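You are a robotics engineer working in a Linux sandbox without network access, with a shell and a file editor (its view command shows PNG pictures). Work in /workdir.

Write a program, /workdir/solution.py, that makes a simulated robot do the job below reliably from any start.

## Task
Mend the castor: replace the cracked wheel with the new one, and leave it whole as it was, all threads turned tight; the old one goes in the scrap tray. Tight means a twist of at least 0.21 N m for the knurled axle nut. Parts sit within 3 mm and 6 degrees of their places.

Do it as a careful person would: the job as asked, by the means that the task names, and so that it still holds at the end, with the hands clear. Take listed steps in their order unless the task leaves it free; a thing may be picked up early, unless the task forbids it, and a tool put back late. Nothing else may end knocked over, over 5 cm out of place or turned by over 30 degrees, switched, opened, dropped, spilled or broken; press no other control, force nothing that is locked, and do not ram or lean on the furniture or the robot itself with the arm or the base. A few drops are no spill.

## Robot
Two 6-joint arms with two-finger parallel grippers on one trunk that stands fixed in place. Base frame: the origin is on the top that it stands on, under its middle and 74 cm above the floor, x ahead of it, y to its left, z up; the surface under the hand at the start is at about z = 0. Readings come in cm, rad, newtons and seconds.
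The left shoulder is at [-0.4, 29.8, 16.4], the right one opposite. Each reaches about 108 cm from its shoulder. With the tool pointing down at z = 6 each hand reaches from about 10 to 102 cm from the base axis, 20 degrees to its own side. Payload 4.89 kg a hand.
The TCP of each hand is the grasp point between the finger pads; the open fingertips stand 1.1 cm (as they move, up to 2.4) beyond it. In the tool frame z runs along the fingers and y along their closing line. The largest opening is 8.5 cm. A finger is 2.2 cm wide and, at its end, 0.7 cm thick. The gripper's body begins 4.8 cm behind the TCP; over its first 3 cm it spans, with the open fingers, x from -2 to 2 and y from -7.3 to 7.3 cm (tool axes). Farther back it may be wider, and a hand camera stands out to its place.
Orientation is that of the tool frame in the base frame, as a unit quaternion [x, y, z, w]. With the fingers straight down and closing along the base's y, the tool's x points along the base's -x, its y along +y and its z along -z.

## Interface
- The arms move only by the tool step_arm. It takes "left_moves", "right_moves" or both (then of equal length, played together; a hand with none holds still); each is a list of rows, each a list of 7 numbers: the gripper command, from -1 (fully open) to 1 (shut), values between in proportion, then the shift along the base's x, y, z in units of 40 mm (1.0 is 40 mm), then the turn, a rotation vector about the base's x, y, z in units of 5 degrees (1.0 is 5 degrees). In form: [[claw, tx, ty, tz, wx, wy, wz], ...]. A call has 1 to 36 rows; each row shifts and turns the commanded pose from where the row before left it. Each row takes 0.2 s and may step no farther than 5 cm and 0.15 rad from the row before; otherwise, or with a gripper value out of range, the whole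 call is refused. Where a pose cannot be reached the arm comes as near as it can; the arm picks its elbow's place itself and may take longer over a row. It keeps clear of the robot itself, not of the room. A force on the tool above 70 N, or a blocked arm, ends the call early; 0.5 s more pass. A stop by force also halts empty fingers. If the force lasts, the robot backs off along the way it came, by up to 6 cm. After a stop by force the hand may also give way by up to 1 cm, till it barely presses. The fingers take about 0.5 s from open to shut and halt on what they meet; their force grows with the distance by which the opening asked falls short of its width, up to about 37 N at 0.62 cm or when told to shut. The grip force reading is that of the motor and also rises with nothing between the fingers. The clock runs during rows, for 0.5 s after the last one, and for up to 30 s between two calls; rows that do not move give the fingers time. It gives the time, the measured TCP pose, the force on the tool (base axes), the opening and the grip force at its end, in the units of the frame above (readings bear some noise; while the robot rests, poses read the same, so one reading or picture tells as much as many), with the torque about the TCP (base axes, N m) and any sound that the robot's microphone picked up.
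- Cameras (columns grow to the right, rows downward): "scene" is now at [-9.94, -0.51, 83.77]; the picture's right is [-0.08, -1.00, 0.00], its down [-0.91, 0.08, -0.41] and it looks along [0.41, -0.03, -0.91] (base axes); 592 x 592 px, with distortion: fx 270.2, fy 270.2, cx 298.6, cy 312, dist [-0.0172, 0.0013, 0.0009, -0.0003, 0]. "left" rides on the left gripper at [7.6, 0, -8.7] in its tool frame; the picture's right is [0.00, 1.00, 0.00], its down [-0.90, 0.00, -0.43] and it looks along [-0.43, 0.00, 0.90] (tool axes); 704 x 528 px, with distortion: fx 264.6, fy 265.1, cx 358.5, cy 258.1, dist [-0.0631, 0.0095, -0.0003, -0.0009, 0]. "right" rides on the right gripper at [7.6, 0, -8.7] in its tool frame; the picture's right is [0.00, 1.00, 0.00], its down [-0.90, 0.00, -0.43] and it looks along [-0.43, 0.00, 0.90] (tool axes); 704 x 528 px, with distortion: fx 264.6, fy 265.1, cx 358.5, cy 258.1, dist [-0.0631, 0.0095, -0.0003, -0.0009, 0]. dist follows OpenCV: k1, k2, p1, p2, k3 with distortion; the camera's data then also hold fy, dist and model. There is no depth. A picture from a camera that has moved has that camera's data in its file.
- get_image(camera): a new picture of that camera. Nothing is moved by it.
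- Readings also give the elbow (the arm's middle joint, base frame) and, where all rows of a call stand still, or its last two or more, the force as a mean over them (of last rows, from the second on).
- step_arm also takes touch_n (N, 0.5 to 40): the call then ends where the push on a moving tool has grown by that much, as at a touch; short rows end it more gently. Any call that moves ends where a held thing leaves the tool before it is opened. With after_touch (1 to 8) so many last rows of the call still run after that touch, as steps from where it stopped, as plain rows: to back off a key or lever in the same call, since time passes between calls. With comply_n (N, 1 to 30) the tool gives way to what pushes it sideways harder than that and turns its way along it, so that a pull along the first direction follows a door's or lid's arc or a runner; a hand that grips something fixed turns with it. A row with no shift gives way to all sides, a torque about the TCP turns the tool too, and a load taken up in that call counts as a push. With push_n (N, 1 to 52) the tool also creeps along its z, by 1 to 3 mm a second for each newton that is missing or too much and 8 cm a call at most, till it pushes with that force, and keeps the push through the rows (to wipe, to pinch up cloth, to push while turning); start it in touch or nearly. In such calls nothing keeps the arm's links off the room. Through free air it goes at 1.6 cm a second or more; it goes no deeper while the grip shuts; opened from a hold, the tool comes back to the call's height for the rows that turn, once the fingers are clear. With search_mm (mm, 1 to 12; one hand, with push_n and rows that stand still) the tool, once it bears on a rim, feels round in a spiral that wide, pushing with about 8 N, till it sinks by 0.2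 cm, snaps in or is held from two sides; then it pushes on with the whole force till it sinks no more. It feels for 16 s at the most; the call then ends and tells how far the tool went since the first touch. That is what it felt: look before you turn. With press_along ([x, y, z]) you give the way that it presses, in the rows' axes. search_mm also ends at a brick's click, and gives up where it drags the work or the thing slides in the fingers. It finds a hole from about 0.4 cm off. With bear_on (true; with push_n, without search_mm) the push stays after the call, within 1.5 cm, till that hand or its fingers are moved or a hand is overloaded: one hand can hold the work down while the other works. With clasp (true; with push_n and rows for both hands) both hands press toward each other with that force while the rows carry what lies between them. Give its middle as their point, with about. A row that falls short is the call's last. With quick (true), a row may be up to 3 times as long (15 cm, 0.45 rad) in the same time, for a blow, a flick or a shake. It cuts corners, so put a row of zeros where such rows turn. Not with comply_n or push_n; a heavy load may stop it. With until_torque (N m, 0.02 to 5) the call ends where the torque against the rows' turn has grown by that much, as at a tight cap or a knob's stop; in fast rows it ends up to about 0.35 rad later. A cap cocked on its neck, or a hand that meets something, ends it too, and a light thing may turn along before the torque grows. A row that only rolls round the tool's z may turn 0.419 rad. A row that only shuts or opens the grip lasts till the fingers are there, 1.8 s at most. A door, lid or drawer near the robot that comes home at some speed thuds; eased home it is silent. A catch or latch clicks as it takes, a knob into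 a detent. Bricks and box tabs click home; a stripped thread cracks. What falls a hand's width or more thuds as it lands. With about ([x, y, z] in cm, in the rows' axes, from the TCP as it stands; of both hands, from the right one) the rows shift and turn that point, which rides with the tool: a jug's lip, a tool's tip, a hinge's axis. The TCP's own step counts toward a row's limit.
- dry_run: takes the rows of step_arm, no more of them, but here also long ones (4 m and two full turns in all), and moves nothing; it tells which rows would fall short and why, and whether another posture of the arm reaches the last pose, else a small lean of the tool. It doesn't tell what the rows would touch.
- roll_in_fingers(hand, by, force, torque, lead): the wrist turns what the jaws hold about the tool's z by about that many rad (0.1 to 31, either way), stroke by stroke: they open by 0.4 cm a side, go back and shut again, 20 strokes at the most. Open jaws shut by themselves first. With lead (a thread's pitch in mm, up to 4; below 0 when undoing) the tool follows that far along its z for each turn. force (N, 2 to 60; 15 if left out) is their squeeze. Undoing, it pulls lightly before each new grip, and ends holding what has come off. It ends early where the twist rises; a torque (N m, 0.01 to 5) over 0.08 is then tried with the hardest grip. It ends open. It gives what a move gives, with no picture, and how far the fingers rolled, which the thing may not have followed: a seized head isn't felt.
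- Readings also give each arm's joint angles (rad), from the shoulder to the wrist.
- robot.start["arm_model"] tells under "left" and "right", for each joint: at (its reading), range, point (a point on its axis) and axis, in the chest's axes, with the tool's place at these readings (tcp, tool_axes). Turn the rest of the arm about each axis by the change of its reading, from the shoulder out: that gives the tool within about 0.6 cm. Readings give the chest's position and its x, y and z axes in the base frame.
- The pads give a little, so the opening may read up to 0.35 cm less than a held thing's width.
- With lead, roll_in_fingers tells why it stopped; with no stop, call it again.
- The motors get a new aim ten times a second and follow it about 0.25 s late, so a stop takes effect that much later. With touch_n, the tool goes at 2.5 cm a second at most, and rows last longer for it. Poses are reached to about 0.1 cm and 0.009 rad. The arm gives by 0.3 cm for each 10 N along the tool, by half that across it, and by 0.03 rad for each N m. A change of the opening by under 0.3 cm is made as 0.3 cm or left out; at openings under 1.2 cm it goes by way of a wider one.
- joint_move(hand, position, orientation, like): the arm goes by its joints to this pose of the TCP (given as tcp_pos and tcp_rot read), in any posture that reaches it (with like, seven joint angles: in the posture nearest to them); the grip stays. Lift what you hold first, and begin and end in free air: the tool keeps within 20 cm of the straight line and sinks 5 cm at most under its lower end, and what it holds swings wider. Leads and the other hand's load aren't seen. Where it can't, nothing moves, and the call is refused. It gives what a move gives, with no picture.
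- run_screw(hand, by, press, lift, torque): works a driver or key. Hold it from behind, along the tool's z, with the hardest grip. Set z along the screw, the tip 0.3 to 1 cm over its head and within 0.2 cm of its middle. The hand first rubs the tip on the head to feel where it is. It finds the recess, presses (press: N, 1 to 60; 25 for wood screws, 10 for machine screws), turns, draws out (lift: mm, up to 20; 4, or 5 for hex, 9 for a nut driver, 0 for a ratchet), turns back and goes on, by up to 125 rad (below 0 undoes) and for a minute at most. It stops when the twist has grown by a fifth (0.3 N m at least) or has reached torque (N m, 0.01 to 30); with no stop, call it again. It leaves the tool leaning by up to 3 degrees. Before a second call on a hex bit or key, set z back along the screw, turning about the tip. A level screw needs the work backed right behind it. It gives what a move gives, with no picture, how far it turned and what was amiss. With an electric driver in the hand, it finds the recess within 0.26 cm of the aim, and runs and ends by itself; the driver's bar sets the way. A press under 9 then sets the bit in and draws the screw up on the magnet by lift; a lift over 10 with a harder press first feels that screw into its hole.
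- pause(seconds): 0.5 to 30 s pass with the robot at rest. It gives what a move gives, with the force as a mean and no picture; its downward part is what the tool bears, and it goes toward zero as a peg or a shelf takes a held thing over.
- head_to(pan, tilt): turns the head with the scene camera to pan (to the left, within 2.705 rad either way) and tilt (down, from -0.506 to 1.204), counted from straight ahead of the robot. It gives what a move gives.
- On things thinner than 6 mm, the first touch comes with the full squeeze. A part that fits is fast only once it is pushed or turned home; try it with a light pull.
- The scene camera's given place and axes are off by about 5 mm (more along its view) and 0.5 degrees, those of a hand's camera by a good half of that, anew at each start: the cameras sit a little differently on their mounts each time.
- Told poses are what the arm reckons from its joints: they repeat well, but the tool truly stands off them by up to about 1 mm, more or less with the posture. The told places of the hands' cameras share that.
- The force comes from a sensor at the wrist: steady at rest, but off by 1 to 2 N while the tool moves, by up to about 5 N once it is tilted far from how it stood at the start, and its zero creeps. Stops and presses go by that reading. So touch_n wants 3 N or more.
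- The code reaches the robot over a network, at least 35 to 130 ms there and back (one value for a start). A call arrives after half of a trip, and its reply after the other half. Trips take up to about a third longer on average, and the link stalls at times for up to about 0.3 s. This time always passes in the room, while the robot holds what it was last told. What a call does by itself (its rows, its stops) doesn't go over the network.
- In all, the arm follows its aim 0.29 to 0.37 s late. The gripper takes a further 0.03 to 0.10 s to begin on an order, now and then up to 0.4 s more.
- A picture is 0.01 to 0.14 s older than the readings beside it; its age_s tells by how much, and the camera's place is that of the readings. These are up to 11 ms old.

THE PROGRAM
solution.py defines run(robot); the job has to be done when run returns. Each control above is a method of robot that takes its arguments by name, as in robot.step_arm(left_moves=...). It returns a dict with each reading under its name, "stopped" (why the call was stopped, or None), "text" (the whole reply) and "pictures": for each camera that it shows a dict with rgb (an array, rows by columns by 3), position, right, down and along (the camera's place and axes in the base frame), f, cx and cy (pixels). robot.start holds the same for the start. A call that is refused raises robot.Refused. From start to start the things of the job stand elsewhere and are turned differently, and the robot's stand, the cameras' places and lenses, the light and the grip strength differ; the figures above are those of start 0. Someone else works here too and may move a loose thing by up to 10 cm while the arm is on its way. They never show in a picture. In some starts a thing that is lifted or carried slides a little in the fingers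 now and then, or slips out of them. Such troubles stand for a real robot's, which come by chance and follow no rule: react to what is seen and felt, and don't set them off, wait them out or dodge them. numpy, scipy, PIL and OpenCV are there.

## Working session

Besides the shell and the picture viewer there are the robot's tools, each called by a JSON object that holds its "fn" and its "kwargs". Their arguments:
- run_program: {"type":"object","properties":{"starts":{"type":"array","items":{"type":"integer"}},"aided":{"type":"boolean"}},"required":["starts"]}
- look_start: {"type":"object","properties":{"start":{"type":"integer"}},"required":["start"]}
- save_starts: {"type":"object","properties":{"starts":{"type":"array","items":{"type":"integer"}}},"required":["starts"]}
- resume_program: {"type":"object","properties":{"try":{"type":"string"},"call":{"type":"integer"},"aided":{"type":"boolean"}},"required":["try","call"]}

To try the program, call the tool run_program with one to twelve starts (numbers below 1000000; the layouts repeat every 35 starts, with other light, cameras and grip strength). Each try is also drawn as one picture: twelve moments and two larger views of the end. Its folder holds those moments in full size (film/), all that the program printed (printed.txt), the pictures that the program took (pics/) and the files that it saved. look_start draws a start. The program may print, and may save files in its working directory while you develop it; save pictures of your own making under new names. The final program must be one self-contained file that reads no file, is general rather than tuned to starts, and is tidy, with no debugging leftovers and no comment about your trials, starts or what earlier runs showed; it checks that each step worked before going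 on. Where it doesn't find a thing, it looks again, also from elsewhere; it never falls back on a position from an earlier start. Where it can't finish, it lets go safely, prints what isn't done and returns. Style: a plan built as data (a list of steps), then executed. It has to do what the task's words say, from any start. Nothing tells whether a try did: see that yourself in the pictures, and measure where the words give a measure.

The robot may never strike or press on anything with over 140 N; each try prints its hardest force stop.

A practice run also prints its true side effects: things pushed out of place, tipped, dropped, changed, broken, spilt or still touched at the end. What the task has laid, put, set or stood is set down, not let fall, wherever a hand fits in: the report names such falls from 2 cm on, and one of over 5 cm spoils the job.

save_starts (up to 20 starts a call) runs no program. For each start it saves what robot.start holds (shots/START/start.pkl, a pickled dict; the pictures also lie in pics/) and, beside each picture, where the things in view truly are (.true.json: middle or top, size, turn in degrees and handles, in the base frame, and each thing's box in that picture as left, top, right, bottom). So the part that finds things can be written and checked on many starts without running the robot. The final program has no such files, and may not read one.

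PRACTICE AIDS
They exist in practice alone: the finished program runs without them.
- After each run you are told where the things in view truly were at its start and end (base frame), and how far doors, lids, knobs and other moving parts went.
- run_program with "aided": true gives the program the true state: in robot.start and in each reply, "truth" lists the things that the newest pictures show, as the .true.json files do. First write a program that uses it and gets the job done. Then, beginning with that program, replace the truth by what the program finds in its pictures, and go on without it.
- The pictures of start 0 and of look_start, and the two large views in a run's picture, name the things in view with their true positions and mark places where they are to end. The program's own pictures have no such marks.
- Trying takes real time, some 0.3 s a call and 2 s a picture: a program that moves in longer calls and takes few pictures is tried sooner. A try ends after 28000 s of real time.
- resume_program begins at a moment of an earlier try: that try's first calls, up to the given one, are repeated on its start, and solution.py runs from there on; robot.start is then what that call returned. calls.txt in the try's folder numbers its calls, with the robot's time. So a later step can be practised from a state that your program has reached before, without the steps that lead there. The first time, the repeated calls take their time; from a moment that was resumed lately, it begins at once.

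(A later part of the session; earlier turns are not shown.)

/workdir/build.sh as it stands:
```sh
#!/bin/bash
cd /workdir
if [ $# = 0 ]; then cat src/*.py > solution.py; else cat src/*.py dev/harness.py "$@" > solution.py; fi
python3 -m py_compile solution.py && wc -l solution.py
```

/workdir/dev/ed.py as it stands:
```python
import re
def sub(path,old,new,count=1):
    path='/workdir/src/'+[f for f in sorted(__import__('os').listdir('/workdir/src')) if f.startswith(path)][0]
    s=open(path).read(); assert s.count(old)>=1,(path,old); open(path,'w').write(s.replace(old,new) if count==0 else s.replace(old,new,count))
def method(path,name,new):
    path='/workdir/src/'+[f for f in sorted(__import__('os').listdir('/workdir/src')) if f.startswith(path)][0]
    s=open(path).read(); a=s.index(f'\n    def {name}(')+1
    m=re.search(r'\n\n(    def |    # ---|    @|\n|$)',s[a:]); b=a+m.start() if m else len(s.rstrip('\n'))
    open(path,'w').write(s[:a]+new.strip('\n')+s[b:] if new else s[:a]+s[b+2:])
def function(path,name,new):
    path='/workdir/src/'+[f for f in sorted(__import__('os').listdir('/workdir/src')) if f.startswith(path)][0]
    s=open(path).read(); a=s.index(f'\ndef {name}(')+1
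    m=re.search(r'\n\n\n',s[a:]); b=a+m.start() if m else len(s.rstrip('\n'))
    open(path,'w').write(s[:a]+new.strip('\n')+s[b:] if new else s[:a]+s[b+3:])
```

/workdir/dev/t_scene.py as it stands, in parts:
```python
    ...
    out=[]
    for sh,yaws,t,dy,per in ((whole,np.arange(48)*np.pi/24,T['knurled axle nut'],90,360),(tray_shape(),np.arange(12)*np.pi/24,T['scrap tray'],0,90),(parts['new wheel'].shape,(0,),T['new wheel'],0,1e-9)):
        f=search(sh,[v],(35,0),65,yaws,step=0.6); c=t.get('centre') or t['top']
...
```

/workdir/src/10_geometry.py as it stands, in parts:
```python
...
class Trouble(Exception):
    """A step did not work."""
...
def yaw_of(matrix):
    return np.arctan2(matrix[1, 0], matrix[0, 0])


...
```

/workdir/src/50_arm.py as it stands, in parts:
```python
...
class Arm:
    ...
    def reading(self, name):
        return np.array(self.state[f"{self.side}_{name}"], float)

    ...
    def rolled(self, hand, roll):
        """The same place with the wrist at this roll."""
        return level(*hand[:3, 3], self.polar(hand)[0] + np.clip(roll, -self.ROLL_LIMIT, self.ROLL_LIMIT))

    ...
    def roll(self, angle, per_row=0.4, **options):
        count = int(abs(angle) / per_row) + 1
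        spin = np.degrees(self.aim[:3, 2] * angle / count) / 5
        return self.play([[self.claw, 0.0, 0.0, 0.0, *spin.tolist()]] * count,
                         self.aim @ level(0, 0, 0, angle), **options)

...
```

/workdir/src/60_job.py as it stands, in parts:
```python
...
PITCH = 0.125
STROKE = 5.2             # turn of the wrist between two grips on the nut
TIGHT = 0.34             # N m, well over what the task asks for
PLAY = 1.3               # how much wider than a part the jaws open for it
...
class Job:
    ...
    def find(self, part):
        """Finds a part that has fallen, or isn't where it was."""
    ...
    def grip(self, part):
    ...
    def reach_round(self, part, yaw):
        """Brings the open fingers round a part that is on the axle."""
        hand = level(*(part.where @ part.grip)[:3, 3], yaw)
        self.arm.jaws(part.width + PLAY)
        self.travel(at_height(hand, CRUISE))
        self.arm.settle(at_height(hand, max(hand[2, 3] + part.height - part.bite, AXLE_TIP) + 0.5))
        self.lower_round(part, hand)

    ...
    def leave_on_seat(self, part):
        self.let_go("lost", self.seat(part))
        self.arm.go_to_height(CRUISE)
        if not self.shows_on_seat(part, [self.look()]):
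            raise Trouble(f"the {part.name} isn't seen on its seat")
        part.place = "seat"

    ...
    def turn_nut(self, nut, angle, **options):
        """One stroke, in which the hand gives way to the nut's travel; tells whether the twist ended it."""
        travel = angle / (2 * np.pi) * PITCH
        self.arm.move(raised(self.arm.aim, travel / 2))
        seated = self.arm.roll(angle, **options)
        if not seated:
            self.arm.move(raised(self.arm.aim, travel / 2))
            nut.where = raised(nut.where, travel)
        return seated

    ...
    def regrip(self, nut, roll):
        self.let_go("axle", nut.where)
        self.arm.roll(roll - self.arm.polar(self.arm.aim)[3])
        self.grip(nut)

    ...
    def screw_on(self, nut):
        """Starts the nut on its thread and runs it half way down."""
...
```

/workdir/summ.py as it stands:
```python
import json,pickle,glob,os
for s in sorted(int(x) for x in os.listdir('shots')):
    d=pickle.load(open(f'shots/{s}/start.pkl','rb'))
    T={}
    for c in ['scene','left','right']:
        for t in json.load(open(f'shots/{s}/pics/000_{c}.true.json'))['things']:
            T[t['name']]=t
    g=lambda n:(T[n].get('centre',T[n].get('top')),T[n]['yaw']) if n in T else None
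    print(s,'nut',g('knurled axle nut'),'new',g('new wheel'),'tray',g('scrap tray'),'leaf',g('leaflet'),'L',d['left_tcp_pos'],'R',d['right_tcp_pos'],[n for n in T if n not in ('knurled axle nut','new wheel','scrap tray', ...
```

```bash
cd /workdir && grep -v "image left" runs/025_start26/log.txt | cut -c1-290 | sed 's/knurled axle //' | tail -n +8
```

```text
  #31 t50 l2  [26.83, 14.11, 13.29] y0.963 t0.006 F [0.0, -3.9, 0.4] Tz -0.14 o 2.95  
----- gripped
     TRUTH nut [26.9, 14.1, 11.4] yaw -135.0 tilt 0 [10.6, 12.2]
42.1
  #33 t51 l1  [26.87, 14.16, 13.29] y0.922 t0.008 F [1.2, -2.0, 0.1] Tz 0.07 o 2.95  
  #34 t52 l1  [26.82, 14.1, 13.29] y0.865 t0.007 F [2.5, -0.9, 0.4] Tz -0.06 o 2.92  
  #35 t53 l1  [26.87, 14.15, 13.29] y0.819 t0.004 F [1.2, -2.2, 0.8] Tz 0.09 o 2.88  
----- k2
     TRUTH nut [26.9, 14.1, 11.4] yaw -135.0 tilt 0 [10.6, 12.2]
  #37 t54 l1  [26.85, 14.13, 13.29] y0.773 t0.004 F [2.2, 0.0, 3.3] Tz 0.25 o 2.84  
  #38 t55 l1  [26.84, 14.13, 13.29] y0.728 t0.004 F [2.1, 0.5, 2.9] Tz 0.3 o 2.84  
  #39 t56 l1  [26.85, 14.14, 13.29] y0.675 t0.006 F [2.9, 0.4, 2.8] Tz 0.37 o 2.84  
----- k5
     TRUTH nut [26.9, 14.1, 11.4] yaw -141.0 tilt 0 [10.6, 12.2]
  #41 t57 l1  [26.84, 14.13, 13.29] y0.633 t0.004 F [2.3, 0.2, 2.7] Tz 0.42 o 2.88  
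  #42 t58 l1  [26.85, 14.13, 13.29] y0.580 t0.006 F [-0.1, -0.7, 0.7] Tz 0.52 o 2.88  
  #43 t58 l1  [26.84, 14.13, 13.29] y0.532 t0.006 F [-0.2, 0.0, 0.7] Tz 0.6 o 2.88  
----- k8
     TRUTH nut [26.9, 14.1, 11.4] yaw -147.0 tilt 0 [10.6, 12.2]
  #45 t59 l1  [26.85, 14.13, 13.28] y0.487 t0.006 F [3.0, 0.2, 0.6] Tz 0.61 o 2.88  
  #46 t60 l1  [26.84, 14.13, 13.28] y0.431 t0.004 F [2.8, 0.2, 0.4] Tz 0.5 o 2.92  
  #47 t61 l1  [26.84, 14.13, 13.28] y0.382 t0.003 F [-0.3, -0.6, 0.7] Tz 0.51 o 2.95  
----- k11
     TRUTH nut [26.9, 14.1, 11.4] yaw -149.0 tilt 0 [10.6, 12.2]
  #49 t62 l1  [26.83, 14.13, 13.27] y0.327 t0.003 F [2.4, 0.3, 0.4] Tz 0.42 o 2.95  
  #50 t63 l1  [26.83, 14.13, 13.27] y0.275 t0.004 F [-0.4, -0.1, 0.7] Tz 0.42 o 3.01  
  #51 t64 l1  [26.84, 14.13, 13.27] y0.226 t0.004 F [-0.5, 0.6, 0.8] Tz 0.35 o 3.01  
----- k14
     TRUTH nut [26.9, 14.1, 11.4] yaw -150.0 tilt 0 [10.6, 12.2]
  #53 t65 l1  [26.84, 14.13, 13.27] y0.174 t0.003 F [-0.6, 0.0, 0.9] Tz 0.28 o 3.01  
  #54 t66 l1  [26.85, 14.13, 13.27] y0.120 t0.003 F [-0.6, 0.1, 0.6] Tz 0.21 o 3.01  
  #55 t66 l1  [26.79, 14.13, 13.27] y0.072 t0.003 F [-1.8, 0.1, 0.6] Tz 0.15 o 2.95  
----- k17
     TRUTH nut [26.9, 14.1, 11.4] yaw -150.0 tilt 0 [10.6, 12.2]
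  #57 t68 l1  [26.81, 14.13, 13.27] y0.018 t0.002 F [-0.4, 0.1, 0.8] Tz 0.09 o 2.92  
  #58 t68 l1  [26.81, 14.13, 13.27] y-0.036 t0.002 F [-0.4, 0.6, 0.6] Tz -0.03 o 2.92  
  #59 t69 l1  [26.81, 14.14, 13.27] y-0.078 t0.002 F [-0.2, 0.4, 0.1] Tz 0.18 o 2.88  
----- k20
     TRUTH nut [26.9, 14.1, 11.4] yaw -150.0 tilt 0 [10.6, 12.2]
  #61 t70 l1  [26.81, 14.14, 13.27] y-0.120 t0.002 F [-0.6, 0.0, 0.3] Tz 0.46 o 2.88  
  #62 t71 l1  [26.82, 14.14, 13.26] y-0.168 t0.002 F [-0.4, -0.1, 0.5] Tz 0.65 o 2.88  
  #63 t72 l1  [26.82, 14.14, 13.26] y-0.214 t0.002 F [-0.6, -0.5, 0.4] Tz 0.52 o 2.92  
----- k23
     TRUTH nut [26.9, 14.1, 11.4] yaw -150.0 tilt 0 [10.6, 12.2]
  #65 t73 l1  [26.83, 14.14, 13.26] y-0.269 t0.002 F [-0.7, -0.6, 0.0] Tz 0.52 o 2.95  
  #66 t74 l1  [26.83, 14.14, 13.25] y-0.319 t0.002 F [-0.5, -0.4, -0.1] Tz 0.43 o 2.95  
  #67 t74 l1  [26.83, 14.14, 13.25] y-0.372 t0.002 F [-0.2, 0.2, 0.8] Tz 0.4 o 3.01  
----- k26
     TRUTH nut [26.9, 14.1, 11.4] yaw -151.0 tilt 0 [10.6, 12.2]
  #69 t75 l1  [26.83, 14.15, 13.24] y-0.421 t0.002 F [-0.7, 0.0, 0.2] Tz 0.33 o 3.01  
  #70 t76 l1  [26.84, 14.15, 13.24] y-0.474 t0.002 F [-0.4, 0.1, 0.8] Tz 0.27 o 3.01  
  #71 t77 l1  [26.84, 14.15, 13.24] y-0.526 t0.002 F [-0.4, 0.1, 0.5] Tz 0.23 o 3.01  
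----- k29
     TRUTH nut [26.9, 14.1, 11.4] yaw -151.0 tilt 0 [10.6, 12.2]
FAST
  #73 t82 l21  [26.87, 14.15, 13.24] y-2.534 t0.003 F [2.6, -2.5, 0.2] Tz 0.08 o 2.92  
----- after
     TRUTH nut [26.9, 14.1, 11.4] yaw -151.0 tilt 0 [10.6, 12.2]
  #75 t83 l2  [26.8, 14.16, 13.24] y-2.534 t0.003 F [-0.1, 0.7, 0.3] Tz 0.0 o 4.25  
  #76 t86 l9  [26.79, 14.18, 13.27] y0.968 t0.002 F [-0.3, 0.8, 0.4] Tz 0.0 o 4.25  
  #77 t87 l2  [26.84, 14.16, 13.3] y0.969 t0.006 F [0.0, 0.1, 4.1] Tz 0.1 o 2.95  
----- regripped
     TRUTH nut [26.9, 14.1, 11.4] yaw -151.0 tilt 0 [10.6, 12.2]
FASTER
  #79 t90 l8  [26.86, 14.19, 13.32] y-2.023 t0.002 F [3.2, -0.7, 0.8] Tz 0.39 o 2.84  
----- after
     TRUTH nut [26.9, 14.1, 11.4] yaw -151.0 tilt 0 [10.6, 12.2]
  #81 t91 l2  [26.78, 14.17, 13.3] y-2.033 t0.002 F [-0.4, 0.1, 0.8] Tz 0.01 o 4.28  
  #82 t103 l0 {'hand': 'left', 'by': 4, 'force': 20, 'torque': 0.3, 'lead': 1.25} [26.86, 14.15, 13.32] y-2.032 t0.003 F [-0.5, 0.3, 0.4] Tz 0.0 o 4.28 the twist at the wrist rose to the torqu ['fingers rolled: 0.0', 'strokes: 2']
, tilt: [0.134, 1.122]
fingers rolled: 0.0
strokes: 2
stopped: the twist at the wrist rose to the torque asked for
----- rolled 0.30
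     TRUTH nut [26.9, 14.1, 11.4] yaw -152.0 tilt 0 [10.6, 12.2]
  #84 t114 l0 {'hand': 'left', 'by': 4, 'force': 20, 'torque': 0.45, 'lead': 1.25} [26.87, 14.17, 13.31] y-2.050 t0.004 F [-0.6, 0.0, 0.7] Tz -0.01 o 4.28 the twist at the wrist rose to the torqu ['fingers rolled: 0.0', 'strokes: 2']
, tilt: [0.134, 1.122]
fingers rolled: 0.0
strokes: 2
stopped: the twist at the wrist rose to the torque asked for
----- rolled 0.45
     TRUTH nut [26.9, 14.1, 11.4] yaw -152.0 tilt 0 [10.6, 12.2]
  #86 t141 l0 {'hand': 'left', 'by': 4, 'force': 20, 'torque': 0.6, 'lead': 1.25} [26.76, 14.01, 13.31] y-2.901 t0.006 F [-0.5, -0.4, 0.3] Tz 0.01 o 4.39  ['fingers rolled: 3.997', 'strokes: 3']
, tilt: [0.134, 1.122]
fingers rolled: 3.997
strokes: 3
----- rolled 0.60
     TRUTH nut [26.9, 14.1, 11.4] yaw -153.0 tilt 0 [10.6, 12.2]
  #88 t169 l0 {'hand': 'left', 'by': 4, 'force': 20, 'torque': 1.0, 'lead': 1.25} [26.81, 14.19, 13.24] y-0.580 t0.018 F [0.1, -0.4, 0.0] Tz 0.01 o 4.48  ['fingers rolled: 3.997', 'strokes: 3']
, tilt: [0.134, 1.122]
fingers rolled: 3.997
strokes: 3
----- rolled 1.00
     TRUTH nut [26.9, 14.1, 11.4] yaw -153.0 tilt 0 [10.6, 12.2]
```

```bash
cd /workdir && cat > /tmp/e.py <<'EOF'
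import sys; sys.path.insert(0,'dev')
from ed import *
method('60','tighten','''
    def turn_home(self):
        """Turns in small steps until the twist is ample or the fingers have slid; tells whether the nut is tight."""
        twists = [0.0]
        while len(twists) < 30 and min(twists[-2:]) < 2 * TIGHT:
            self.arm.roll(-0.04)
            twists.append(self.arm.reading("torque")[2])
        return np.minimum(twists[1:], twists[:-1]).max() > 1.4 * TIGHT

    def tighten(self, nut):
        if nut.place == "lost":
            self.find(nut)
            if nut.place != "seat":
                self.screw_on(nut)
        self.reach_round(nut, yaw_of(self.arm.rolled(self.castor, STROKE / 2)))
        self.grip(nut)
        for _ in range(12):
            if self.turn_nut(nut, -STROKE, per_row=0.1, until_torque=0.12):
                self.regrip(nut, 1.0)
                if self.turn_home():
                    return self.leave_on_seat(nut)
            self.regrip(nut, STROKE / 2)
        raise Trouble("the nut doesn't get tight")
''')
sub('60','TIGHT = 0.34             # N m, well over what the task asks for','TIGHT = 0.21             # N m')
sub('60','''        travel = angle / (2 * np.pi) * PITCH
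''','''        travel = max(angle / (2 * np.pi) * PITCH, nut.seat + nut.grip[2, 3] - 0.2 - self.arm.aim[2, 3])
''')
EOF
python3 /tmp/e.py && ./build.sh dev/none.py; python3 summ.py | head -40
```

```text
1604 solution.py
0 nut ([28.3, -15.6, 11.4], -45.0) new ([55.9, -29.0, 1.4], -50.0) tray ([8.1, 13.1, 0.4], -45.0) leaf ([50.8, 2.6, 13.3], -48.0) L [47.22, 5.07, 36.33] R [44.26, -42.9, 32.76] []
1 nut ([28.3, -15.6, 11.4], -45.0) new ([61.9, -32.1, 1.4], -77.0) tray ([8.1, 13.1, 0.4], -45.0) leaf ([52.7, 2.7, 13.3], -49.0) L [38.82, 1.49, 37.31] R [53.33, -52.7, 36.78] []
2 nut ([28.3, -15.6, 11.4], -45.0) new ([48.7, -30.1, 1.4], -4.0) tray ([8.1, 13.1, 0.4], -45.0) leaf ([56.2, -1.6, 13.3], -42.0) L [47.21, 5.05, 38.46] R [46.87, -49.1, 40.22] []
3 nut ([28.3, -15.6, 11.4], -45.0) new ([44.2, -13.0, 1.4], -147.0) tray ([8.1, 13.1, 0.4], -45.0) leaf ([50.5, 8.3, 13.3], -44.0) L [47.25, 4.72, 31.92] R [45.53, -32.74, 39.59] []
4 nut ([28.3, -15.6, 11.4], -45.0) new ([42.9, -27.9, 1.4], 2.0) tray ([8.1, 13.1, 0.4], -45.0) leaf ([50.1, 8.3, 13.3], -46.0) L [47.42, 2.29, 32.83] R [51.34, -28.19, 32.87] []
5 nut ([28.3, -15.6, 11.4], -45.0) new ([35.8, -27.1, 1.4], -167.0) tray ([8.1, 13.1, 0.4], -45.0) leaf ([50.0, 4.9, 13.3], -50.0) L [56.06, -2.18, 32.94] R [49.18, -45.44, 37.05] []
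6 nut ([28.3, -15.6, 11.4], -45.0) new ([37.9, -40.5, 1.4], 106.0) tray ([8.1, 13.1, 0.4], -45.0) leaf ([53.8, -1.8, 13.3], -56.0) L [47.46, 0.08, 30.87] R [45.7, -53.51, 36.23] []
7 nut ([26.9, 14.1, 11.4], -135.0) new ([17.4, 4.3, 1.4], 24.0) tray ([55.5, 34.3, 2.0], -135.0) leaf ([52.8, -3.7, 13.3], -138.0) L [54.23, 54.82, 33.16] R [38.7, 4.02, 36.32] []
8 nut ([28.3, -15.6, 11.4], -45.0) new ([53.0, -21.5, 1.4], 7.0) tray ([8.1, 13.1, 0.4], -45.0) leaf ([51.5, 7.7, 13.3], -45.0) L [47.22, 5.44, 40.71] R [53.59, -58.51, 34.15] []
9 nut ([28.3, -15.6, 11.4], -45.0) new ([48.1, -19.2, 1.4], -50.0) tray ([8.1, 13.1, 0.4], -45.0) leaf ([50.7, 7.7, 13.3], -44.0) L [56.14, -1.55, 33.06] R [41.7, -37.63, 40.11] []
11 nut ([28.3, -15.6, 11.4], -45.0) new ([40.6, -25.4, 1.4], -113.0) tray ([8.1, 13.1, 0.4], -45.0) leaf ([51.5, 7.7, 13.3], -45.0) L [47.44, 0.98, 32.47] R [53.16, -44.17, 37.1] []
12 nut ([28.3, -15.6, 11.4], -45.0) new ([43.6, -23.3, 1.4], -105.0) tray ([8.1, 13.1, 0.4], -45.0) leaf ([48.7, 7.0, 13.3], -44.0) L [47.12, 5.8, 33.59] R [51.34, -28.18, 33.6] []
13 nut ([28.3, -15.6, 11.4], -45.0) new ([44.3, -23.8, 1.4], -38.0) tray ([8.1, 13.1, 0.4], -45.0) leaf ([53.0, 2.5, 13.3], -48.0) L [38.84, -0.44, 37.52] R [49.57, -48.25, 36.27] []
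14 nut ([26.9, 14.1, 11.4], -135.0) new ([19.0, 2.4, 1.4], 76.0) tray ([55.5, 34.3, 2.0], -135.0) leaf ([51.8, -1.9, 13.3], -135.0) L [56.01, 53.83, 39.51] R [38.83, -0.87, 36.46] []
15 nut ([28.3, -15.6, 11.4], -45.0) new ([43.6, -19.7, 1.4], 69.0) tray ([8.1, 13.1, 0.4], -45.0) leaf ([50.0, 5.8, 13.3], -44.0) L [38.8, 1.69, 36.62] R [47.64, -42.55, 32.76] []
16 nut ([24.7, -12.0, 11.4], -45.0) new ([45.0, -25.6, 1.4], 71.0) tray ([4.6, 16.6, 0.4], -45.0) leaf ([41.4, 9.0, 13.3], -33.0) L [46.7, 8.69, 32.77] R [51.33, -28.23, 32.71] []
17 nut ([26.9, 14.1, 11.4], -135.0) new ([21.5, -15.5, 1.4], 145.0) tray ([55.5, 34.3, 2.0], -135.0) leaf ([55.2, -1.1, 13.3], -137.0) L [53.64, 47.87, 33.97] R [47.4, -2.68, 34.15] []
18 nut ([28.3, -15.6, 11.4], -45.0) new ([47.8, -30.7, 1.4], -105.0) tray ([8.1, 13.1, 0.4], -45.0) leaf ([55.5, -1.6, 13.3], -41.0) L [47.23, 4.75, 37.45] R [54.59, -53.84, 30.49] []
19 nut ([28.3, -15.6, 11.4], -45.0) new ([42.3, -26.6, 1.4], -145.0) tray ([8.1, 13.1, 0.4], -45.0) leaf ([51.5, 7.7, 13.3], -45.0) L [56.05, -2.68, 31.67] R [40.88, -45.86, 30.07] []
20 nut ([24.7, -12.0, 11.4], -45.0) new ([32.2, -24.1, 1.4], -72.0) tray ([4.6, 16.6, 0.4], -45.0) leaf ([54.4, 0.9, 13.3], -39.0) L [47.37, 3.24, 38.56] R [51.53, -47.48, 31.67] []
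21 nut ([28.3, -15.6, 11.4], -45.0) new ([54.9, -40.5, 1.4], -36.0) tray ([8.1, 13.1, 0.4], -45.0) leaf ([58.9, -2.1, 13.3], -44.0) L [38.49, -4.6, 37.27] R [40.04, -47.13, 32.64] []
22 nut ([28.3, -15.6, 11.4], -45.0) new ([36.1, -27.8, 1.4], -99.0) tray ([8.1, 13.1, 0.4], -45.0) leaf ([54.6, 2.3, 13.3], -46.0) L [38.71, -2.66, 35.48] R [46.55, -53.01, 35.36] []
23 nut ([28.3, -15.6, 11.4], -45.0) new ([54.7, -29.3, 1.4], -121.0) tray ([8.1, 13.1, 0.4], -45.0) leaf ([57.3, -0.6, 13.3], -43.0) L [47.23, 4.57, 35.11] R [53.52, -55.36, 33.82] []
24 nut ([28.3, -15.6, 11.4], -45.0) new ([44.4, -34.6, 1.4], 19.0) tray ([8.1, 13.1, 0.4], -45.0) leaf ([52.8, 3.5, 13.3], -49.0) L [47.45, -1.67, 29.73] R [50.12, -60.35, 39.25] []
25 nut ([26.9, 14.1, 11.4], -135.0) new ([18.5, -2.6, 1.4], 51.0) tray ([55.5, 34.3, 2.0], -135.0) leaf ([54.4, 0.1, 13.3], -134.0) L [46.24, 46.02, 40.26] R [47.43, -1.84, 39.45] []
26 nut ([26.9, 14.1, 11.4], -135.0) new ([10.8, -8.2, 1.4], -118.0) tray ([55.5, 34.3, 2.0], -135.0) leaf ([52.1, -1.1, 13.3], -130.0) L [42.67, 48.67, 32.83] R [47.33, -3.53, 36.26] []
27 nut ([28.3, -15.6, 11.4], -45.0) new ([52.6, -27.9, 1.4], 146.0) tray ([8.1, 13.1, 0.4], -45.0) leaf ([51.5, 7.7, 13.3], -45.0) L [47.44, 1.96, 33.08] R [53.32, -53.52, 30.44] []
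28 nut ([28.3, -15.6, 11.4], -45.0) new ([34.4, -37.6, 1.4], 38.0) tray ([8.1, 13.1, 0.4], -45.0) leaf ([53.6, -1.4, 13.3], -54.0) L [55.73, -5.89, 32.59] R [49.84, -46.85, 32.58] []
29 nut ([28.3, -15.6, 11.4], -45.0) new ([54.4, -29.9, 1.4], -155.0) tray ([8.1, 13.1, 0.4], -45.0) leaf ([49.4, 5.9, 13.3], -42.0) L [47.48, 0.83, 39.84] R [47.29, -40.7, 38.31] []
30 nut ([26.9, 14.1, 11.4], -135.0) new ([17.2, -0.4, 1.4], 63.0) tray ([55.5, 34.3, 2.0], -135.0) leaf ([54.1, -0.5, 13.3], -136.0) L [56.63, 51.89, 40.13] R [38.76, 2.33, 35.82] []
31 nut ([28.3, -15.6, 11.4], -45.0) new ([46.5, -20.7, 1.4], -176.0) tray ([8.1, 13.1, 0.4], -45.0) leaf ([48.8, 6.0, 13.3], -45.0) L [46.91, 7.16, 30.19] R [52.14, -42.73, 36.48] []
32 nut ([28.3, -15.6, 11.4], -45.0) new ([43.4, -25.0, 1.4], -158.0) tray ([8.1, 13.1, 0.4], -45.0) leaf ([52.5, 2.0, 13.3], -51.0) L [47.14, 5.27, 36.55] R [46.88, -43.92, 32.3] []
33 nut ([28.3, -15.6, 11.4], -45.0) new ([40.6, -30.9, 1.4], 101.0) tray ([8.1, 13.1, 0.4], -45.0) leaf ([52.0, 4.3, 13.3], -43.0) L [47.31, 4.3, 30.32] R [40.59, -51.09, 38.91] []
34 nut ([28.3, -15.6, 11.4], -45.0) new ([31.2, -31.5, 1.4], 56.0) tray ([8.1, 13.1, 0.4], -45.0) leaf ([57.7, -0.8, 13.3], -41.0) L [38.82, -2.02, 34.98] R [41.95, -46.98, 39.32] []
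```

{"fn": "run_program", "kwargs": {"starts": [1,2,3,5,14,16,17,20,21,24,30,34], "aided": true}}

```text
start 1: the program ran to its end; ended at 651 s after 462 calls; force stops 0; side effects: none; picture: runs/026_start1/film.png
truly, at the start (base frame, cm): new wheel middle [61.9, -32.1, 1.4], turned -77.0 degrees; brake block middle [29.1, -14.7, 6.0], turned -45.0 degrees; outer wheel middle [28.3, -15.6, 7.7], turned -45.0 degrees; thread guard middle [28.3, -15.6, 8.8], turned -45.0 degrees; fork plate middle [31.0, -12.8, 10.2], turned -45.0 degrees; knurled axle nut middle [28.3, -15.6, 11.4], turned -45.0 degrees; cracked wheel middle [28.3, -15.6, 4.3], turned -45.0 degrees; scrap tray top [8.1, 13.1, 0.4], turned -45.0 degrees; leaflet middle [52.7, 2.7, 13.3], turned -49.0 degrees
truly, at the end (base frame, cm): new wheel middle [28.3, -15.5, 4.3], turned -75.0 degrees; brake block middle [29.1, -14.7, 6.0], turned -45.0 degrees; outer wheel middle [28.3, -15.5, 7.7], turned -49.0 degrees; thread guard middle [41.3, -12.9, 0.5], turned 174.0 degrees; fork plate middle [22.8, 3.8, 0.8], turned -45.0 degrees; thick washer middle [35.0, -36.1, 0.3], turned 44.0 degrees; knurled axle nut middle [41.0, -30.1, 0.8], turned 46.0 degrees; cracked wheel middle [8.2, 13.0, 1.8], turned 41.0 degrees; scrap tray top [8.1, 13.1, 0.4], turned -45.0 degrees; leaflet middle [52.7, 2.7, 13.3], turned -49.0 degrees; scrap tray middle [8.1, 13.1, 2.0], turned -45.0 degrees
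Trouble in the step 'put the cracked wheel in the scrap tray': stopped in row 6 (right hand): the held thing left the tool; the co
inspect cracked wheel seat [ 28.3 -15.6   4.2] 0 true ([28.3, -15.6, 4.3], 0)
Trouble in the step 'fit the new wheel': the jaws didn't shut on the new wheel
inspect new wheel table [ 56.3 -32.8   1.4] 0 true ([56.3, -32.8, 1.4], 0)
Trouble in the step 'fit the thread guard': stopped in row 5 (right hand): the held thing left the tool; the commanded pose is now
inspect thread guard astray [ 41.4 -12.9  -0.2] 9 true ([41.3, -12.9, 0.5], 180)
Trouble in the step 'fit the thread guard': the hand can't get at the thread guard
Trouble in the step 'fit the thread guard': the hand can't get at the thread guard
Trouble in the step 'fit the thread guard': the hand can't get at the thread guard
Trouble in the step 'fit the thread guard': the hand can't get at the thread guard
Trouble in the step 'fit the thread guard': the hand can't get at the thread guard
Trouble in the step 'fit the thread guard': the hand can't get at the thread guard
Trouble in the step 'fit the thread guard': the hand can't get at the thread guard
Not done: fit the thread guard; fit the fork plate; fit the washer; screw on the nut; tighten the nut; lift the hand clear

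start 2: the program ran to its end; ended at 863 s after 578 calls; force stops 1, the hardest at 70 N; side effects: none; picture: runs/026_start2/film.png
truly, at the start (base frame, cm): new wheel middle [48.7, -30.1, 1.4], turned -4.0 degrees; brake block middle [29.1, -14.7, 6.0], turned -45.0 degrees; outer wheel middle [28.3, -15.6, 7.7], turned -45.0 degrees; thread guard middle [28.3, -15.6, 8.8], turned -45.0 degrees; fork plate middle [31.0, -12.8, 10.2], turned -45.0 degrees; thick washer middle [28.3, -15.6, 10.4], turned -45.0 degrees; knurled axle nut middle [28.3, -15.6, 11.4], turned -45.0 degrees; cracked wheel middle [28.3, -15.6, 4.3], turned -45.0 degrees; scrap tray top [8.1, 13.1, 0.4], turned -45.0 degrees; leaflet middle [56.2, -1.6, 13.3], turned -42.0 degrees
truly, at the end (base frame, cm): new wheel middle [28.3, -15.6, 4.3], turned -2.0 degrees; brake block middle [29.1, -14.7, 6.0], turned -45.0 degrees; outer wheel middle [28.3, -15.6, 7.7], turned 151.0 degrees; thread guard middle [28.3, -15.6, 8.8], turned -6.0 degrees; fork plate middle [37.8, -43.4, 1.8], turned -52.0 degrees; thick washer middle [23.0, 1.9, 0.3], turned 45.0 degrees; knurled axle nut middle [34.9, -34.0, 0.8], turned 46.0 degrees; cracked wheel middle [8.3, 13.3, 1.8], turned -85.0 degrees; scrap tray top [8.1, 13.1, 0.4], turned -45.0 degrees; leaflet middle [60.0, 4.2, 13.3], turned -45.0 degrees
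Trouble in the step 'fit the outer wheel': stopped in row 4 (right hand): the held thing left the tool; the commanded pose is now 
inspect outer wheel table [ 61.9 -34.2   1.4] 0 true ([61.8, -34.2, 1.4], 0)
Trouble in the step 'fit the thread guard': the thread guard has moved
Trouble in the step 'fit the fork plate': stopped in row 4 (right hand): the held thing left the tool; the commanded pose is now t
inspect fork plate lost [ 35.9 -47.1  16.2] 0 true ([37.8, -43.4, 1.8], 90)
inspect fork plate astray [ 60.2 -14.7   1.7] 15 true ([37.8, -43.4, 1.8], 90)
Trouble in the step 'fit the fork plate': the fingers met something above the fork plate
inspect fork plate astray [ 61.8 -11.7   3.4] 17 true ([37.8, -43.4, 1.8], 90)
Trouble in the step 'fit the fork plate': the arm fell short of its aim
Trouble in the step 'fit the fork plate': the arm fell short of its aim
Trouble in the step 'fit the fork plate': the arm fell short of its aim
Trouble in the step 'fit the fork plate': stopped in row 1 (right hand): the force on the tool passed its limit at 70 N (the readi
Trouble in the step 'fit the fork plate': the arm fell short of its aim
Trouble in the step 'fit the fork plate': the arm fell short of its aim
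Not done: fit the fork plate; fit the washer; screw on the nut; tighten the nut; lift the hand clear

start 3: the program ran to its end; ended at 761 s after 692 calls; force stops 0; side effects: none; picture: runs/026_start3/film.png
truly, at the start (base frame, cm): new wheel middle [44.2, -13.0, 1.4], turned -147.0 degrees; brake block middle [29.1, -14.7, 6.0], turned -45.0 degrees; outer wheel middle [28.3, -15.6, 7.7], turned -45.0 degrees; thread guard middle [28.3, -15.6, 8.8], turned -45.0 degrees; fork plate middle [31.0, -12.8, 10.2], turned -45.0 degrees; thick washer middle [28.3, -15.6, 10.4], turned -45.0 degrees; knurled axle nut middle [28.3, -15.6, 11.4], turned -45.0 degrees; cracked wheel middle [28.3, -15.6, 4.3], turned -45.0 degrees; scrap tray top [8.1, 13.1, 0.4], turned -45.0 degrees; leaflet middle [50.5, 8.3, 13.3], turned -44.0 degrees
truly, at the end (base frame, cm): new wheel middle [28.3, -15.6, 4.3], turned 150.0 degrees; outer wheel middle [28.3, -15.6, 7.7], turned 116.0 degrees; thread guard middle [28.3, -15.6, 8.8], turned -4.0 degrees; fork plate middle [31.0, -12.8, 10.2], turned -45.0 degrees; thick washer middle [24.3, -42.0, 0.3], turned 146.0 degrees; knurled axle nut middle [41.1, -30.0, 0.8], turned 45.0 degrees; cracked wheel middle [8.3, 13.3, 1.8], turned -85.0 degrees; scrap tray top [8.1, 13.1, 0.4], turned -45.0 degrees; leaflet middle [50.5, 8.3, 13.3], turned -44.0 degrees; scrap tray middle [8.1, 13.1, 2.0], turned -45.0 degrees
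Trouble in the step 'take off the washer': stopped in row 12 (right hand): the held thing left the tool; the commanded pose is now
inspect washer table [ 24.3 -42.    0.2] 0 true ([24.3, -42.0, 0.3], 0)
Trouble in the step 'take off the outer wheel': stopped in row 5 (right hand): the held thing left the tool; the commanded pose is
inspect outer wheel table [ 36.4 -21.9   1.4] 0 true ([36.4, -21.9, 1.4], 0)
Trouble in the step 'fit the washer': the hand can't get at the washer
Trouble in the step 'fit the washer': the hand can't get at the washer
Trouble in the step 'fit the washer': the hand can't get at the washer
Trouble in the step 'fit the washer': the hand can't get at the washer
Trouble in the step 'fit the washer': the hand can't get at the washer
Trouble in the step 'fit the washer': the hand can't get at the washer
Trouble in the step 'fit the washer': the hand can't get at the washer
Trouble in the step 'fit the washer': the hand can't get at the washer
Not done: fit the washer; screw on the nut; tighten the nut; lift the hand clear

start 5: the program ran to its end; ended at 794 s after 566 calls; force stops 0; side effects: none; picture: runs/026_start5/film.png
truly, at the start (base frame, cm): new wheel middle [35.8, -27.1, 1.4], turned -167.0 degrees; brake block middle [29.1, -14.7, 6.0], turned -45.0 degrees; outer wheel middle [28.3, -15.6, 7.7], turned -45.0 degrees; thread guard middle [28.3, -15.6, 8.8], turned -45.0 degrees; fork plate middle [31.0, -12.8, 10.2], turned -45.0 degrees; thick washer middle [28.3, -15.6, 10.4], turned -45.0 degrees; knurled axle nut middle [28.3, -15.6, 11.4], turned -45.0 degrees; cracked wheel middle [28.3, -15.6, 4.3], turned -45.0 degrees; scrap tray top [8.1, 13.1, 0.4], turned -45.0 degrees; leaflet middle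 [50.0, 4.9, 13.3], turned -50.0 degrees
truly, at the end (base frame, cm): new wheel middle [28.3, -15.6, 4.3], turned -171.0 degrees; outer wheel middle [28.3, -15.6, 7.7], turned -50.0 degrees; thread guard middle [28.3, -15.6, 8.8], turned -3.0 degrees; fork plate middle [31.0, -12.9, 10.2], turned -45.0 degrees; knurled axle nut middle [28.3, -15.6, 11.4], turned -175.0 degrees; cracked wheel middle [8.2, 13.3, 1.8], turned -97.0 degrees; scrap tray top [8.1, 13.1, 0.4], turned -45.0 degrees; leaflet middle [50.0, 4.9, 13.3], turned -50.0 degrees
Trouble in the step 'fit the fork plate': the fork plate has moved
The castor is mended.

start 14: the program ran to its end; ended at 889 s after 602 calls; force stops 0; side effects: none; picture: runs/026_start14/film.png
truly, at the start (base frame, cm): new wheel middle [19.0, 2.4, 1.4], turned 76.0 degrees; brake block middle [27.7, 13.3, 6.0], turned -135.0 degrees; outer wheel middle [26.9, 14.1, 7.7], turned -135.0 degrees; thread guard middle [26.9, 14.1, 8.8], turned -135.0 degrees; fork plate middle [29.6, 11.4, 10.2], turned -135.0 degrees; knurled axle nut middle [26.9, 14.1, 11.4], turned -135.0 degrees; cracked wheel middle [26.9, 14.1, 4.3], turned -135.0 degrees; scrap tray top [55.5, 34.3, 0.4], turned -135.0 degrees; leaflet middle [51.8, -1.9, 13.3], turned -135.0 degrees; scrap tray middle [55.5, 34.3, 2.0], turned -135.0 degrees
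truly, at the end (base frame, cm): new wheel middle [26.9, 14.1, 4.3], turned 72.0 degrees; brake block middle [27.7, 13.3, 6.0], turned -135.0 degrees; outer wheel middle [26.9, 14.1, 7.7], turned -179.0 degrees; thread guard middle [26.9, 14.1, 8.8], turned 177.0 degrees; fork plate middle [29.6, 11.4, 10.2], turned -135.0 degrees; knurled axle nut middle [26.9, 14.1, 11.4], turned 95.0 degrees; cracked wheel middle [55.8, 34.2, 1.8], turned -140.0 degrees; scrap tray top [55.5, 34.3, 0.4], turned -135.0 degrees; leaflet middle [51.8, -1.9, 13.3], turned -135.0 degrees
Trouble in the step 'fit the brake block': the brake block has moved
The castor is mended.

start 16: the program ran to its end; ended at 855 s after 557 calls; force stops 0; side effects: none; picture: runs/026_start16/film.png
truly, at the start (base frame, cm): new wheel middle [45.0, -25.6, 1.4], turned 71.0 degrees; brake block middle [25.6, -11.2, 6.0], turned -45.0 degrees; outer wheel middle [24.7, -12.0, 7.7], turned -45.0 degrees; thread guard middle [24.7, -12.0, 8.8], turned -45.0 degrees; fork plate middle [27.5, -9.3, 10.2], turned -45.0 degrees; thick washer middle [24.7, -12.0, 10.4], turned -45.0 degrees; knurled axle nut middle [24.7, -12.0, 11.4], turned -45.0 degrees; cracked wheel middle [24.7, -12.0, 4.3], turned -45.0 degrees; scrap tray top [4.6, 16.6, 0.4], turned -45.0 degrees; leaflet middle [41.4, 9.0, 13.3], turned -33.0 degrees
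truly, at the end (base frame, cm): new wheel middle [24.7, -12.0, 4.3], turned 66.0 degrees; outer wheel middle [24.7, -12.0, 7.7], turned -3.0 degrees; thread guard middle [24.8, -12.0, 8.8], turned 6.0 degrees; fork plate middle [27.5, -9.3, 10.2], turned -45.0 degrees; thick washer middle [24.7, -12.0, 10.4], turned 90.0 degrees; knurled axle nut middle [24.7, -12.0, 11.4], turned -168.0 degrees; cracked wheel middle [4.8, 16.8, 1.8], turned -80.0 degrees; scrap tray top [4.6, 16.6, 0.4], turned -45.0 degrees; leaflet middle [41.4, 9.0, 13.3], turned -33.0 degrees
The castor is mended.

start 17: the program ran to its end; ended at 813 s after 570 calls; force stops 0; side effects: none; picture: runs/026_start17/film.png
truly, at the start (base frame, cm): new wheel middle [21.5, -15.5, 1.4], turned 145.0 degrees; brake block middle [27.7, 13.3, 6.0], turned -135.0 degrees; outer wheel middle [26.9, 14.1, 7.7], turned -135.0 degrees; thread guard middle [26.9, 14.1, 8.8], turned -135.0 degrees; fork plate middle [29.6, 11.4, 10.2], turned -135.0 degrees; thick washer middle [26.9, 14.1, 10.4], turned -135.0 degrees; knurled axle nut middle [26.9, 14.1, 11.4], turned -135.0 degrees; cracked wheel middle [26.9, 14.1, 4.3], turned -135.0 degrees; scrap tray top [55.5, 34.3, 0.4], turned -135.0 degrees; leaflet middle [55.2, -1.1, 13.3], turned -137.0 degrees; scrap tray middle [55.5, 34.3, 2.0], turned -135.0 degrees
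truly, at the end (base frame, cm): new wheel middle [26.9, 14.1, 4.3], turned 151.0 degrees; brake block middle [27.7, 13.3, 6.0], turned -135.0 degrees; outer wheel middle [26.9, 14.1, 7.7], turned -179.0 degrees; thread guard middle [26.9, 14.1, 8.8], turned -137.0 degrees; fork plate middle [29.6, 11.4, 10.2], turned -135.0 degrees; knurled axle nut middle [26.9, 14.1, 11.4], turned 40.0 degrees; cracked wheel middle [55.7, 34.1, 1.8], turned -140.0 degrees; leaflet middle [55.2, -1.1, 13.3], turned -137.0 degrees
The castor is mended.

start 20: the program ran to its end; ended at 832 s after 572 calls; force stops 0; side effects: none; picture: runs/026_start20/film.png
truly, at the start (base frame, cm): new wheel middle [32.2, -24.1, 1.4], turned -72.0 degrees; outer wheel middle [24.7, -12.0, 7.7], turned -45.0 degrees; thread guard middle [24.7, -12.0, 8.8], turned -45.0 degrees; fork plate middle [27.5, -9.3, 10.2], turned -45.0 degrees; knurled axle nut middle [24.7, -12.0, 11.4], turned -45.0 degrees; cracked wheel middle [24.7, -12.0, 4.3], turned -45.0 degrees; scrap tray top [4.6, 16.6, 0.4], turned -45.0 degrees; leaflet middle [54.4, 0.9, 13.3], turned -39.0 degrees
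truly, at the end (base frame, cm): new wheel middle [24.7, -12.0, 4.3], turned -70.0 degrees; outer wheel middle [24.7, -12.0, 7.7], turned -49.0 degrees; thread guard middle [24.8, -12.0, 8.8], turned -4.0 degrees; fork plate middle [27.5, -9.3, 10.2], turned -45.0 degrees; knurled axle nut middle [24.7, -12.0, 11.4], turned -168.0 degrees; cracked wheel middle [4.8, 16.8, 1.8], turned -46.0 degrees; scrap tray top [4.6, 16.6, 0.4], turned -45.0 degrees; leaflet middle [54.4, 0.9, 13.3], turned -39.0 degrees
Trouble in the step 'fit the outer wheel': the outer wheel has moved
The castor is mended.

start 21: the program ran to its end; ended at 828 s after 573 calls; force stops 0; side effects: none; picture: runs/026_start21/film.png
truly, at the start (base frame, cm): new wheel middle [54.9, -40.5, 1.4], turned -36.0 degrees; brake block middle [29.1, -14.7, 6.0], turned -45.0 degrees; outer wheel middle [28.3, -15.6, 7.7], turned -45.0 degrees; thread guard middle [28.3, -15.6, 8.8], turned -45.0 degrees; fork plate middle [31.0, -12.8, 10.2], turned -45.0 degrees; thick washer middle [28.3, -15.6, 10.4], turned -45.0 degrees; knurled axle nut middle [28.3, -15.6, 11.4], turned -45.0 degrees; cracked wheel middle [28.3, -15.6, 4.3], turned -45.0 degrees; scrap tray top [8.1, 13.1, 0.4], turned -45.0 degrees; leaflet middle [58.9, -2.1, 13.3], turned -44.0 degrees
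truly, at the end (base frame, cm): new wheel middle [28.3, -15.6, 4.3], turned -34.0 degrees; outer wheel middle [28.3, -15.5, 7.7], turned -1.0 degrees; thread guard middle [28.3, -15.6, 8.8], turned -49.0 degrees; fork plate middle [31.0, -12.9, 10.2], turned -45.0 degrees; knurled axle nut middle [28.3, -15.6, 11.4], turned -129.0 degrees; cracked wheel middle [8.1, 13.1, 1.8], turned -97.0 degrees; scrap tray top [8.1, 13.1, 0.4], turned -45.0 degrees; leaflet middle [58.9, -2.1, 13.3], turned -44.0 degrees
The castor is mended.

start 24: the program ran to its end; ended at 911 s after 633 calls; force stops 0; side effects: none; picture: runs/026_start24/film.png
truly, at the start (base frame, cm): new wheel middle [44.4, -34.6, 1.4], turned 19.0 degrees; brake block middle [29.1, -14.7, 6.0], turned -45.0 degrees; outer wheel middle [28.3, -15.6, 7.7], turned -45.0 degrees; thread guard middle [28.3, -15.6, 8.8], turned -45.0 degrees; fork plate middle [31.0, -12.8, 10.2], turned -45.0 degrees; thick washer middle [28.3, -15.6, 10.4], turned -45.0 degrees; knurled axle nut middle [28.3, -15.6, 11.4], turned -45.0 degrees; cracked wheel middle [28.3, -15.6, 4.3], turned -45.0 degrees; scrap tray top [8.1, 13.1, 0.4], turned -45.0 degrees; leaflet middle [52.8, 3.5, 13.3], turned -49.0 degrees
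truly, at the end (base frame, cm): new wheel middle [28.3, -15.5, 4.3], turned 15.0 degrees; outer wheel middle [28.3, -15.6, 7.7], turned 9.0 degrees; thread guard middle [28.3, -15.6, 8.8], turned 1.0 degrees; fork plate middle [31.0, -12.9, 10.2], turned -45.0 degrees; thick washer middle [28.4, -15.5, 10.4], turned 45.0 degrees; knurled axle nut middle [28.3, -15.6, 11.4], turned -173.0 degrees; cracked wheel middle [8.3, 13.2, 1.8], turned -85.0 degrees; scrap tray top [8.1, 13.1, 0.4], turned -45.0 degrees; leaflet middle [52.8, 3.5, 13.3], turned -49.0 degrees
Trouble in the step 'take off the outer wheel': stopped in row 12 (right hand): the held thing left the tool; the commanded pose i
inspect outer wheel seat [ 28.3 -15.6   7.6] 0 true ([28.3, -15.5, 7.7], 0)
Trouble in the step 'take off the brake block': stopped in row 8 (right hand): the held thing left the tool; the commanded pose is
inspect brake block seat [ 28.3 -15.6   6. ] 0 true ([29.1, -14.7, 6.0], 0)
Trouble in the step 'fit the fork plate': stopped in row 5 (right hand): the held thing left the tool; the commanded pose is now t
inspect fork plate table [ 34.3 -44.5   0.7] 0 true ([37.1, -41.8, 0.8], 0)
The castor is mended.

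start 30: the program ran to its end; ended at 1009 s after 699 calls; force stops 0; side effects: none; picture: runs/026_start30/film.png
truly, at the start (base frame, cm): new wheel middle [17.2, -0.4, 1.4], turned 63.0 degrees; brake block middle [27.7, 13.3, 6.0], turned -135.0 degrees; outer wheel middle [26.9, 14.1, 7.7], turned -135.0 degrees; thread guard middle [26.9, 14.1, 8.8], turned -135.0 degrees; fork plate middle [29.6, 11.4, 10.2], turned -135.0 degrees; knurled axle nut middle [26.9, 14.1, 11.4], turned -135.0 degrees; cracked wheel middle [26.9, 14.1, 4.3], turned -135.0 degrees; scrap tray top [55.5, 34.3, 0.4], turned -135.0 degrees; leaflet middle [54.1, -0.5, 13.3], turned -136.0 degrees; scrap tray middle [55.5, 34.3, 2.0], turned -135.0 degrees
truly, at the end (base frame, cm): new wheel middle [26.9, 14.2, 4.3], turned 156.0 degrees; brake block middle [27.7, 13.3, 6.0], turned -135.0 degrees; outer wheel middle [26.9, 14.1, 7.7], turned -133.0 degrees; thread guard middle [26.9, 14.1, 8.8], turned -176.0 degrees; fork plate middle [29.6, 11.4, 10.2], turned -135.0 degrees; knurled axle nut middle [26.9, 14.1, 11.4], turned 75.0 degrees; cracked wheel middle [55.7, 34.1, 1.8], turned -130.0 degrees; leaflet middle [54.1, -0.5, 13.3], turned -136.0 degrees
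Trouble in the step 'take off the brake block': stopped in row 4 (left hand): the held thing left the tool; the commanded pose is 
inspect brake block table [ 31.1 -26.3   1. ] 0 true ([31.8, -27.2, 1.0], 0)
Trouble in the step 'fit the fork plate': stopped in row 4 (left hand): the held thing left the tool; the commanded pose is now th
inspect fork plate table [31.6 47.4  0.7] 0 true ([34.5, 44.6, 0.8], 0)
Trouble in the step 'fit the fork plate': stopped in row 4 (left hand): the held thing left the tool; the commanded pose is now th
inspect fork plate table [31.2 46.4  0.7] 0 true ([34.3, 43.9, 0.8], 0)
Trouble in the step 'screw on the nut': stopped in row 14 (left hand): the held thing left the tool; the commanded pose is now the
inspect nut astray [31.4 24.4  1.3] 90 true ([31.5, 24.2, 1.4], 90)
The castor is mended.

start 34: the program ran to its end; ended at 889 s after 607 calls; force stops 0; side effects: none; picture: runs/026_start34/film.png
truly, at the start (base frame, cm): new wheel middle [31.2, -31.5, 1.4], turned 56.0 degrees; brake block middle [29.1, -14.7, 6.0], turned -45.0 degrees; outer wheel middle [28.3, -15.6, 7.7], turned -45.0 degrees; thread guard middle [28.3, -15.6, 8.8], turned -45.0 degrees; fork plate middle [31.0, -12.8, 10.2], turned -45.0 degrees; thick washer middle [28.3, -15.6, 10.4], turned -45.0 degrees; knurled axle nut middle [28.3, -15.6, 11.4], turned -45.0 degrees; cracked wheel middle [28.3, -15.6, 4.3], turned -45.0 degrees; scrap tray top [8.1, 13.1, 0.4], turned -45.0 degrees; leaflet middle [57.7, -0.8, 13.3], turned -41.0 degrees
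truly, at the end (base frame, cm): new wheel middle [28.3, -15.5, 4.3], turned 62.0 degrees; brake block middle [29.1, -14.7, 6.0], turned -44.0 degrees; outer wheel middle [28.3, -15.5, 7.7], turned -166.0 degrees; thread guard middle [28.3, -15.6, 8.8], turned -47.0 degrees; fork plate middle [31.0, -12.9, 10.2], turned -45.0 degrees; knurled axle nut middle [28.3, -15.6, 11.4], turned -175.0 degrees; cracked wheel middle [8.3, 13.2, 1.8], turned -85.0 degrees; scrap tray top [8.1, 13.1, 0.4], turned -45.0 degrees; leaflet middle [57.7, -0.8, 13.3], turned -41.0 degrees
Trouble in the step 'fit the outer wheel': the outer wheel isn't where it was
inspect outer wheel table [29.1 17.9  1.4] 0 true ([29.1, 18.0, 1.4], 0)
Trouble in the step 'fit the outer wheel': the outer wheel isn't where it was
inspect outer wheel table [29.1 18.   1.4] 0 true ([29.1, 18.0, 1.4], 0)
The castor is mended.
```

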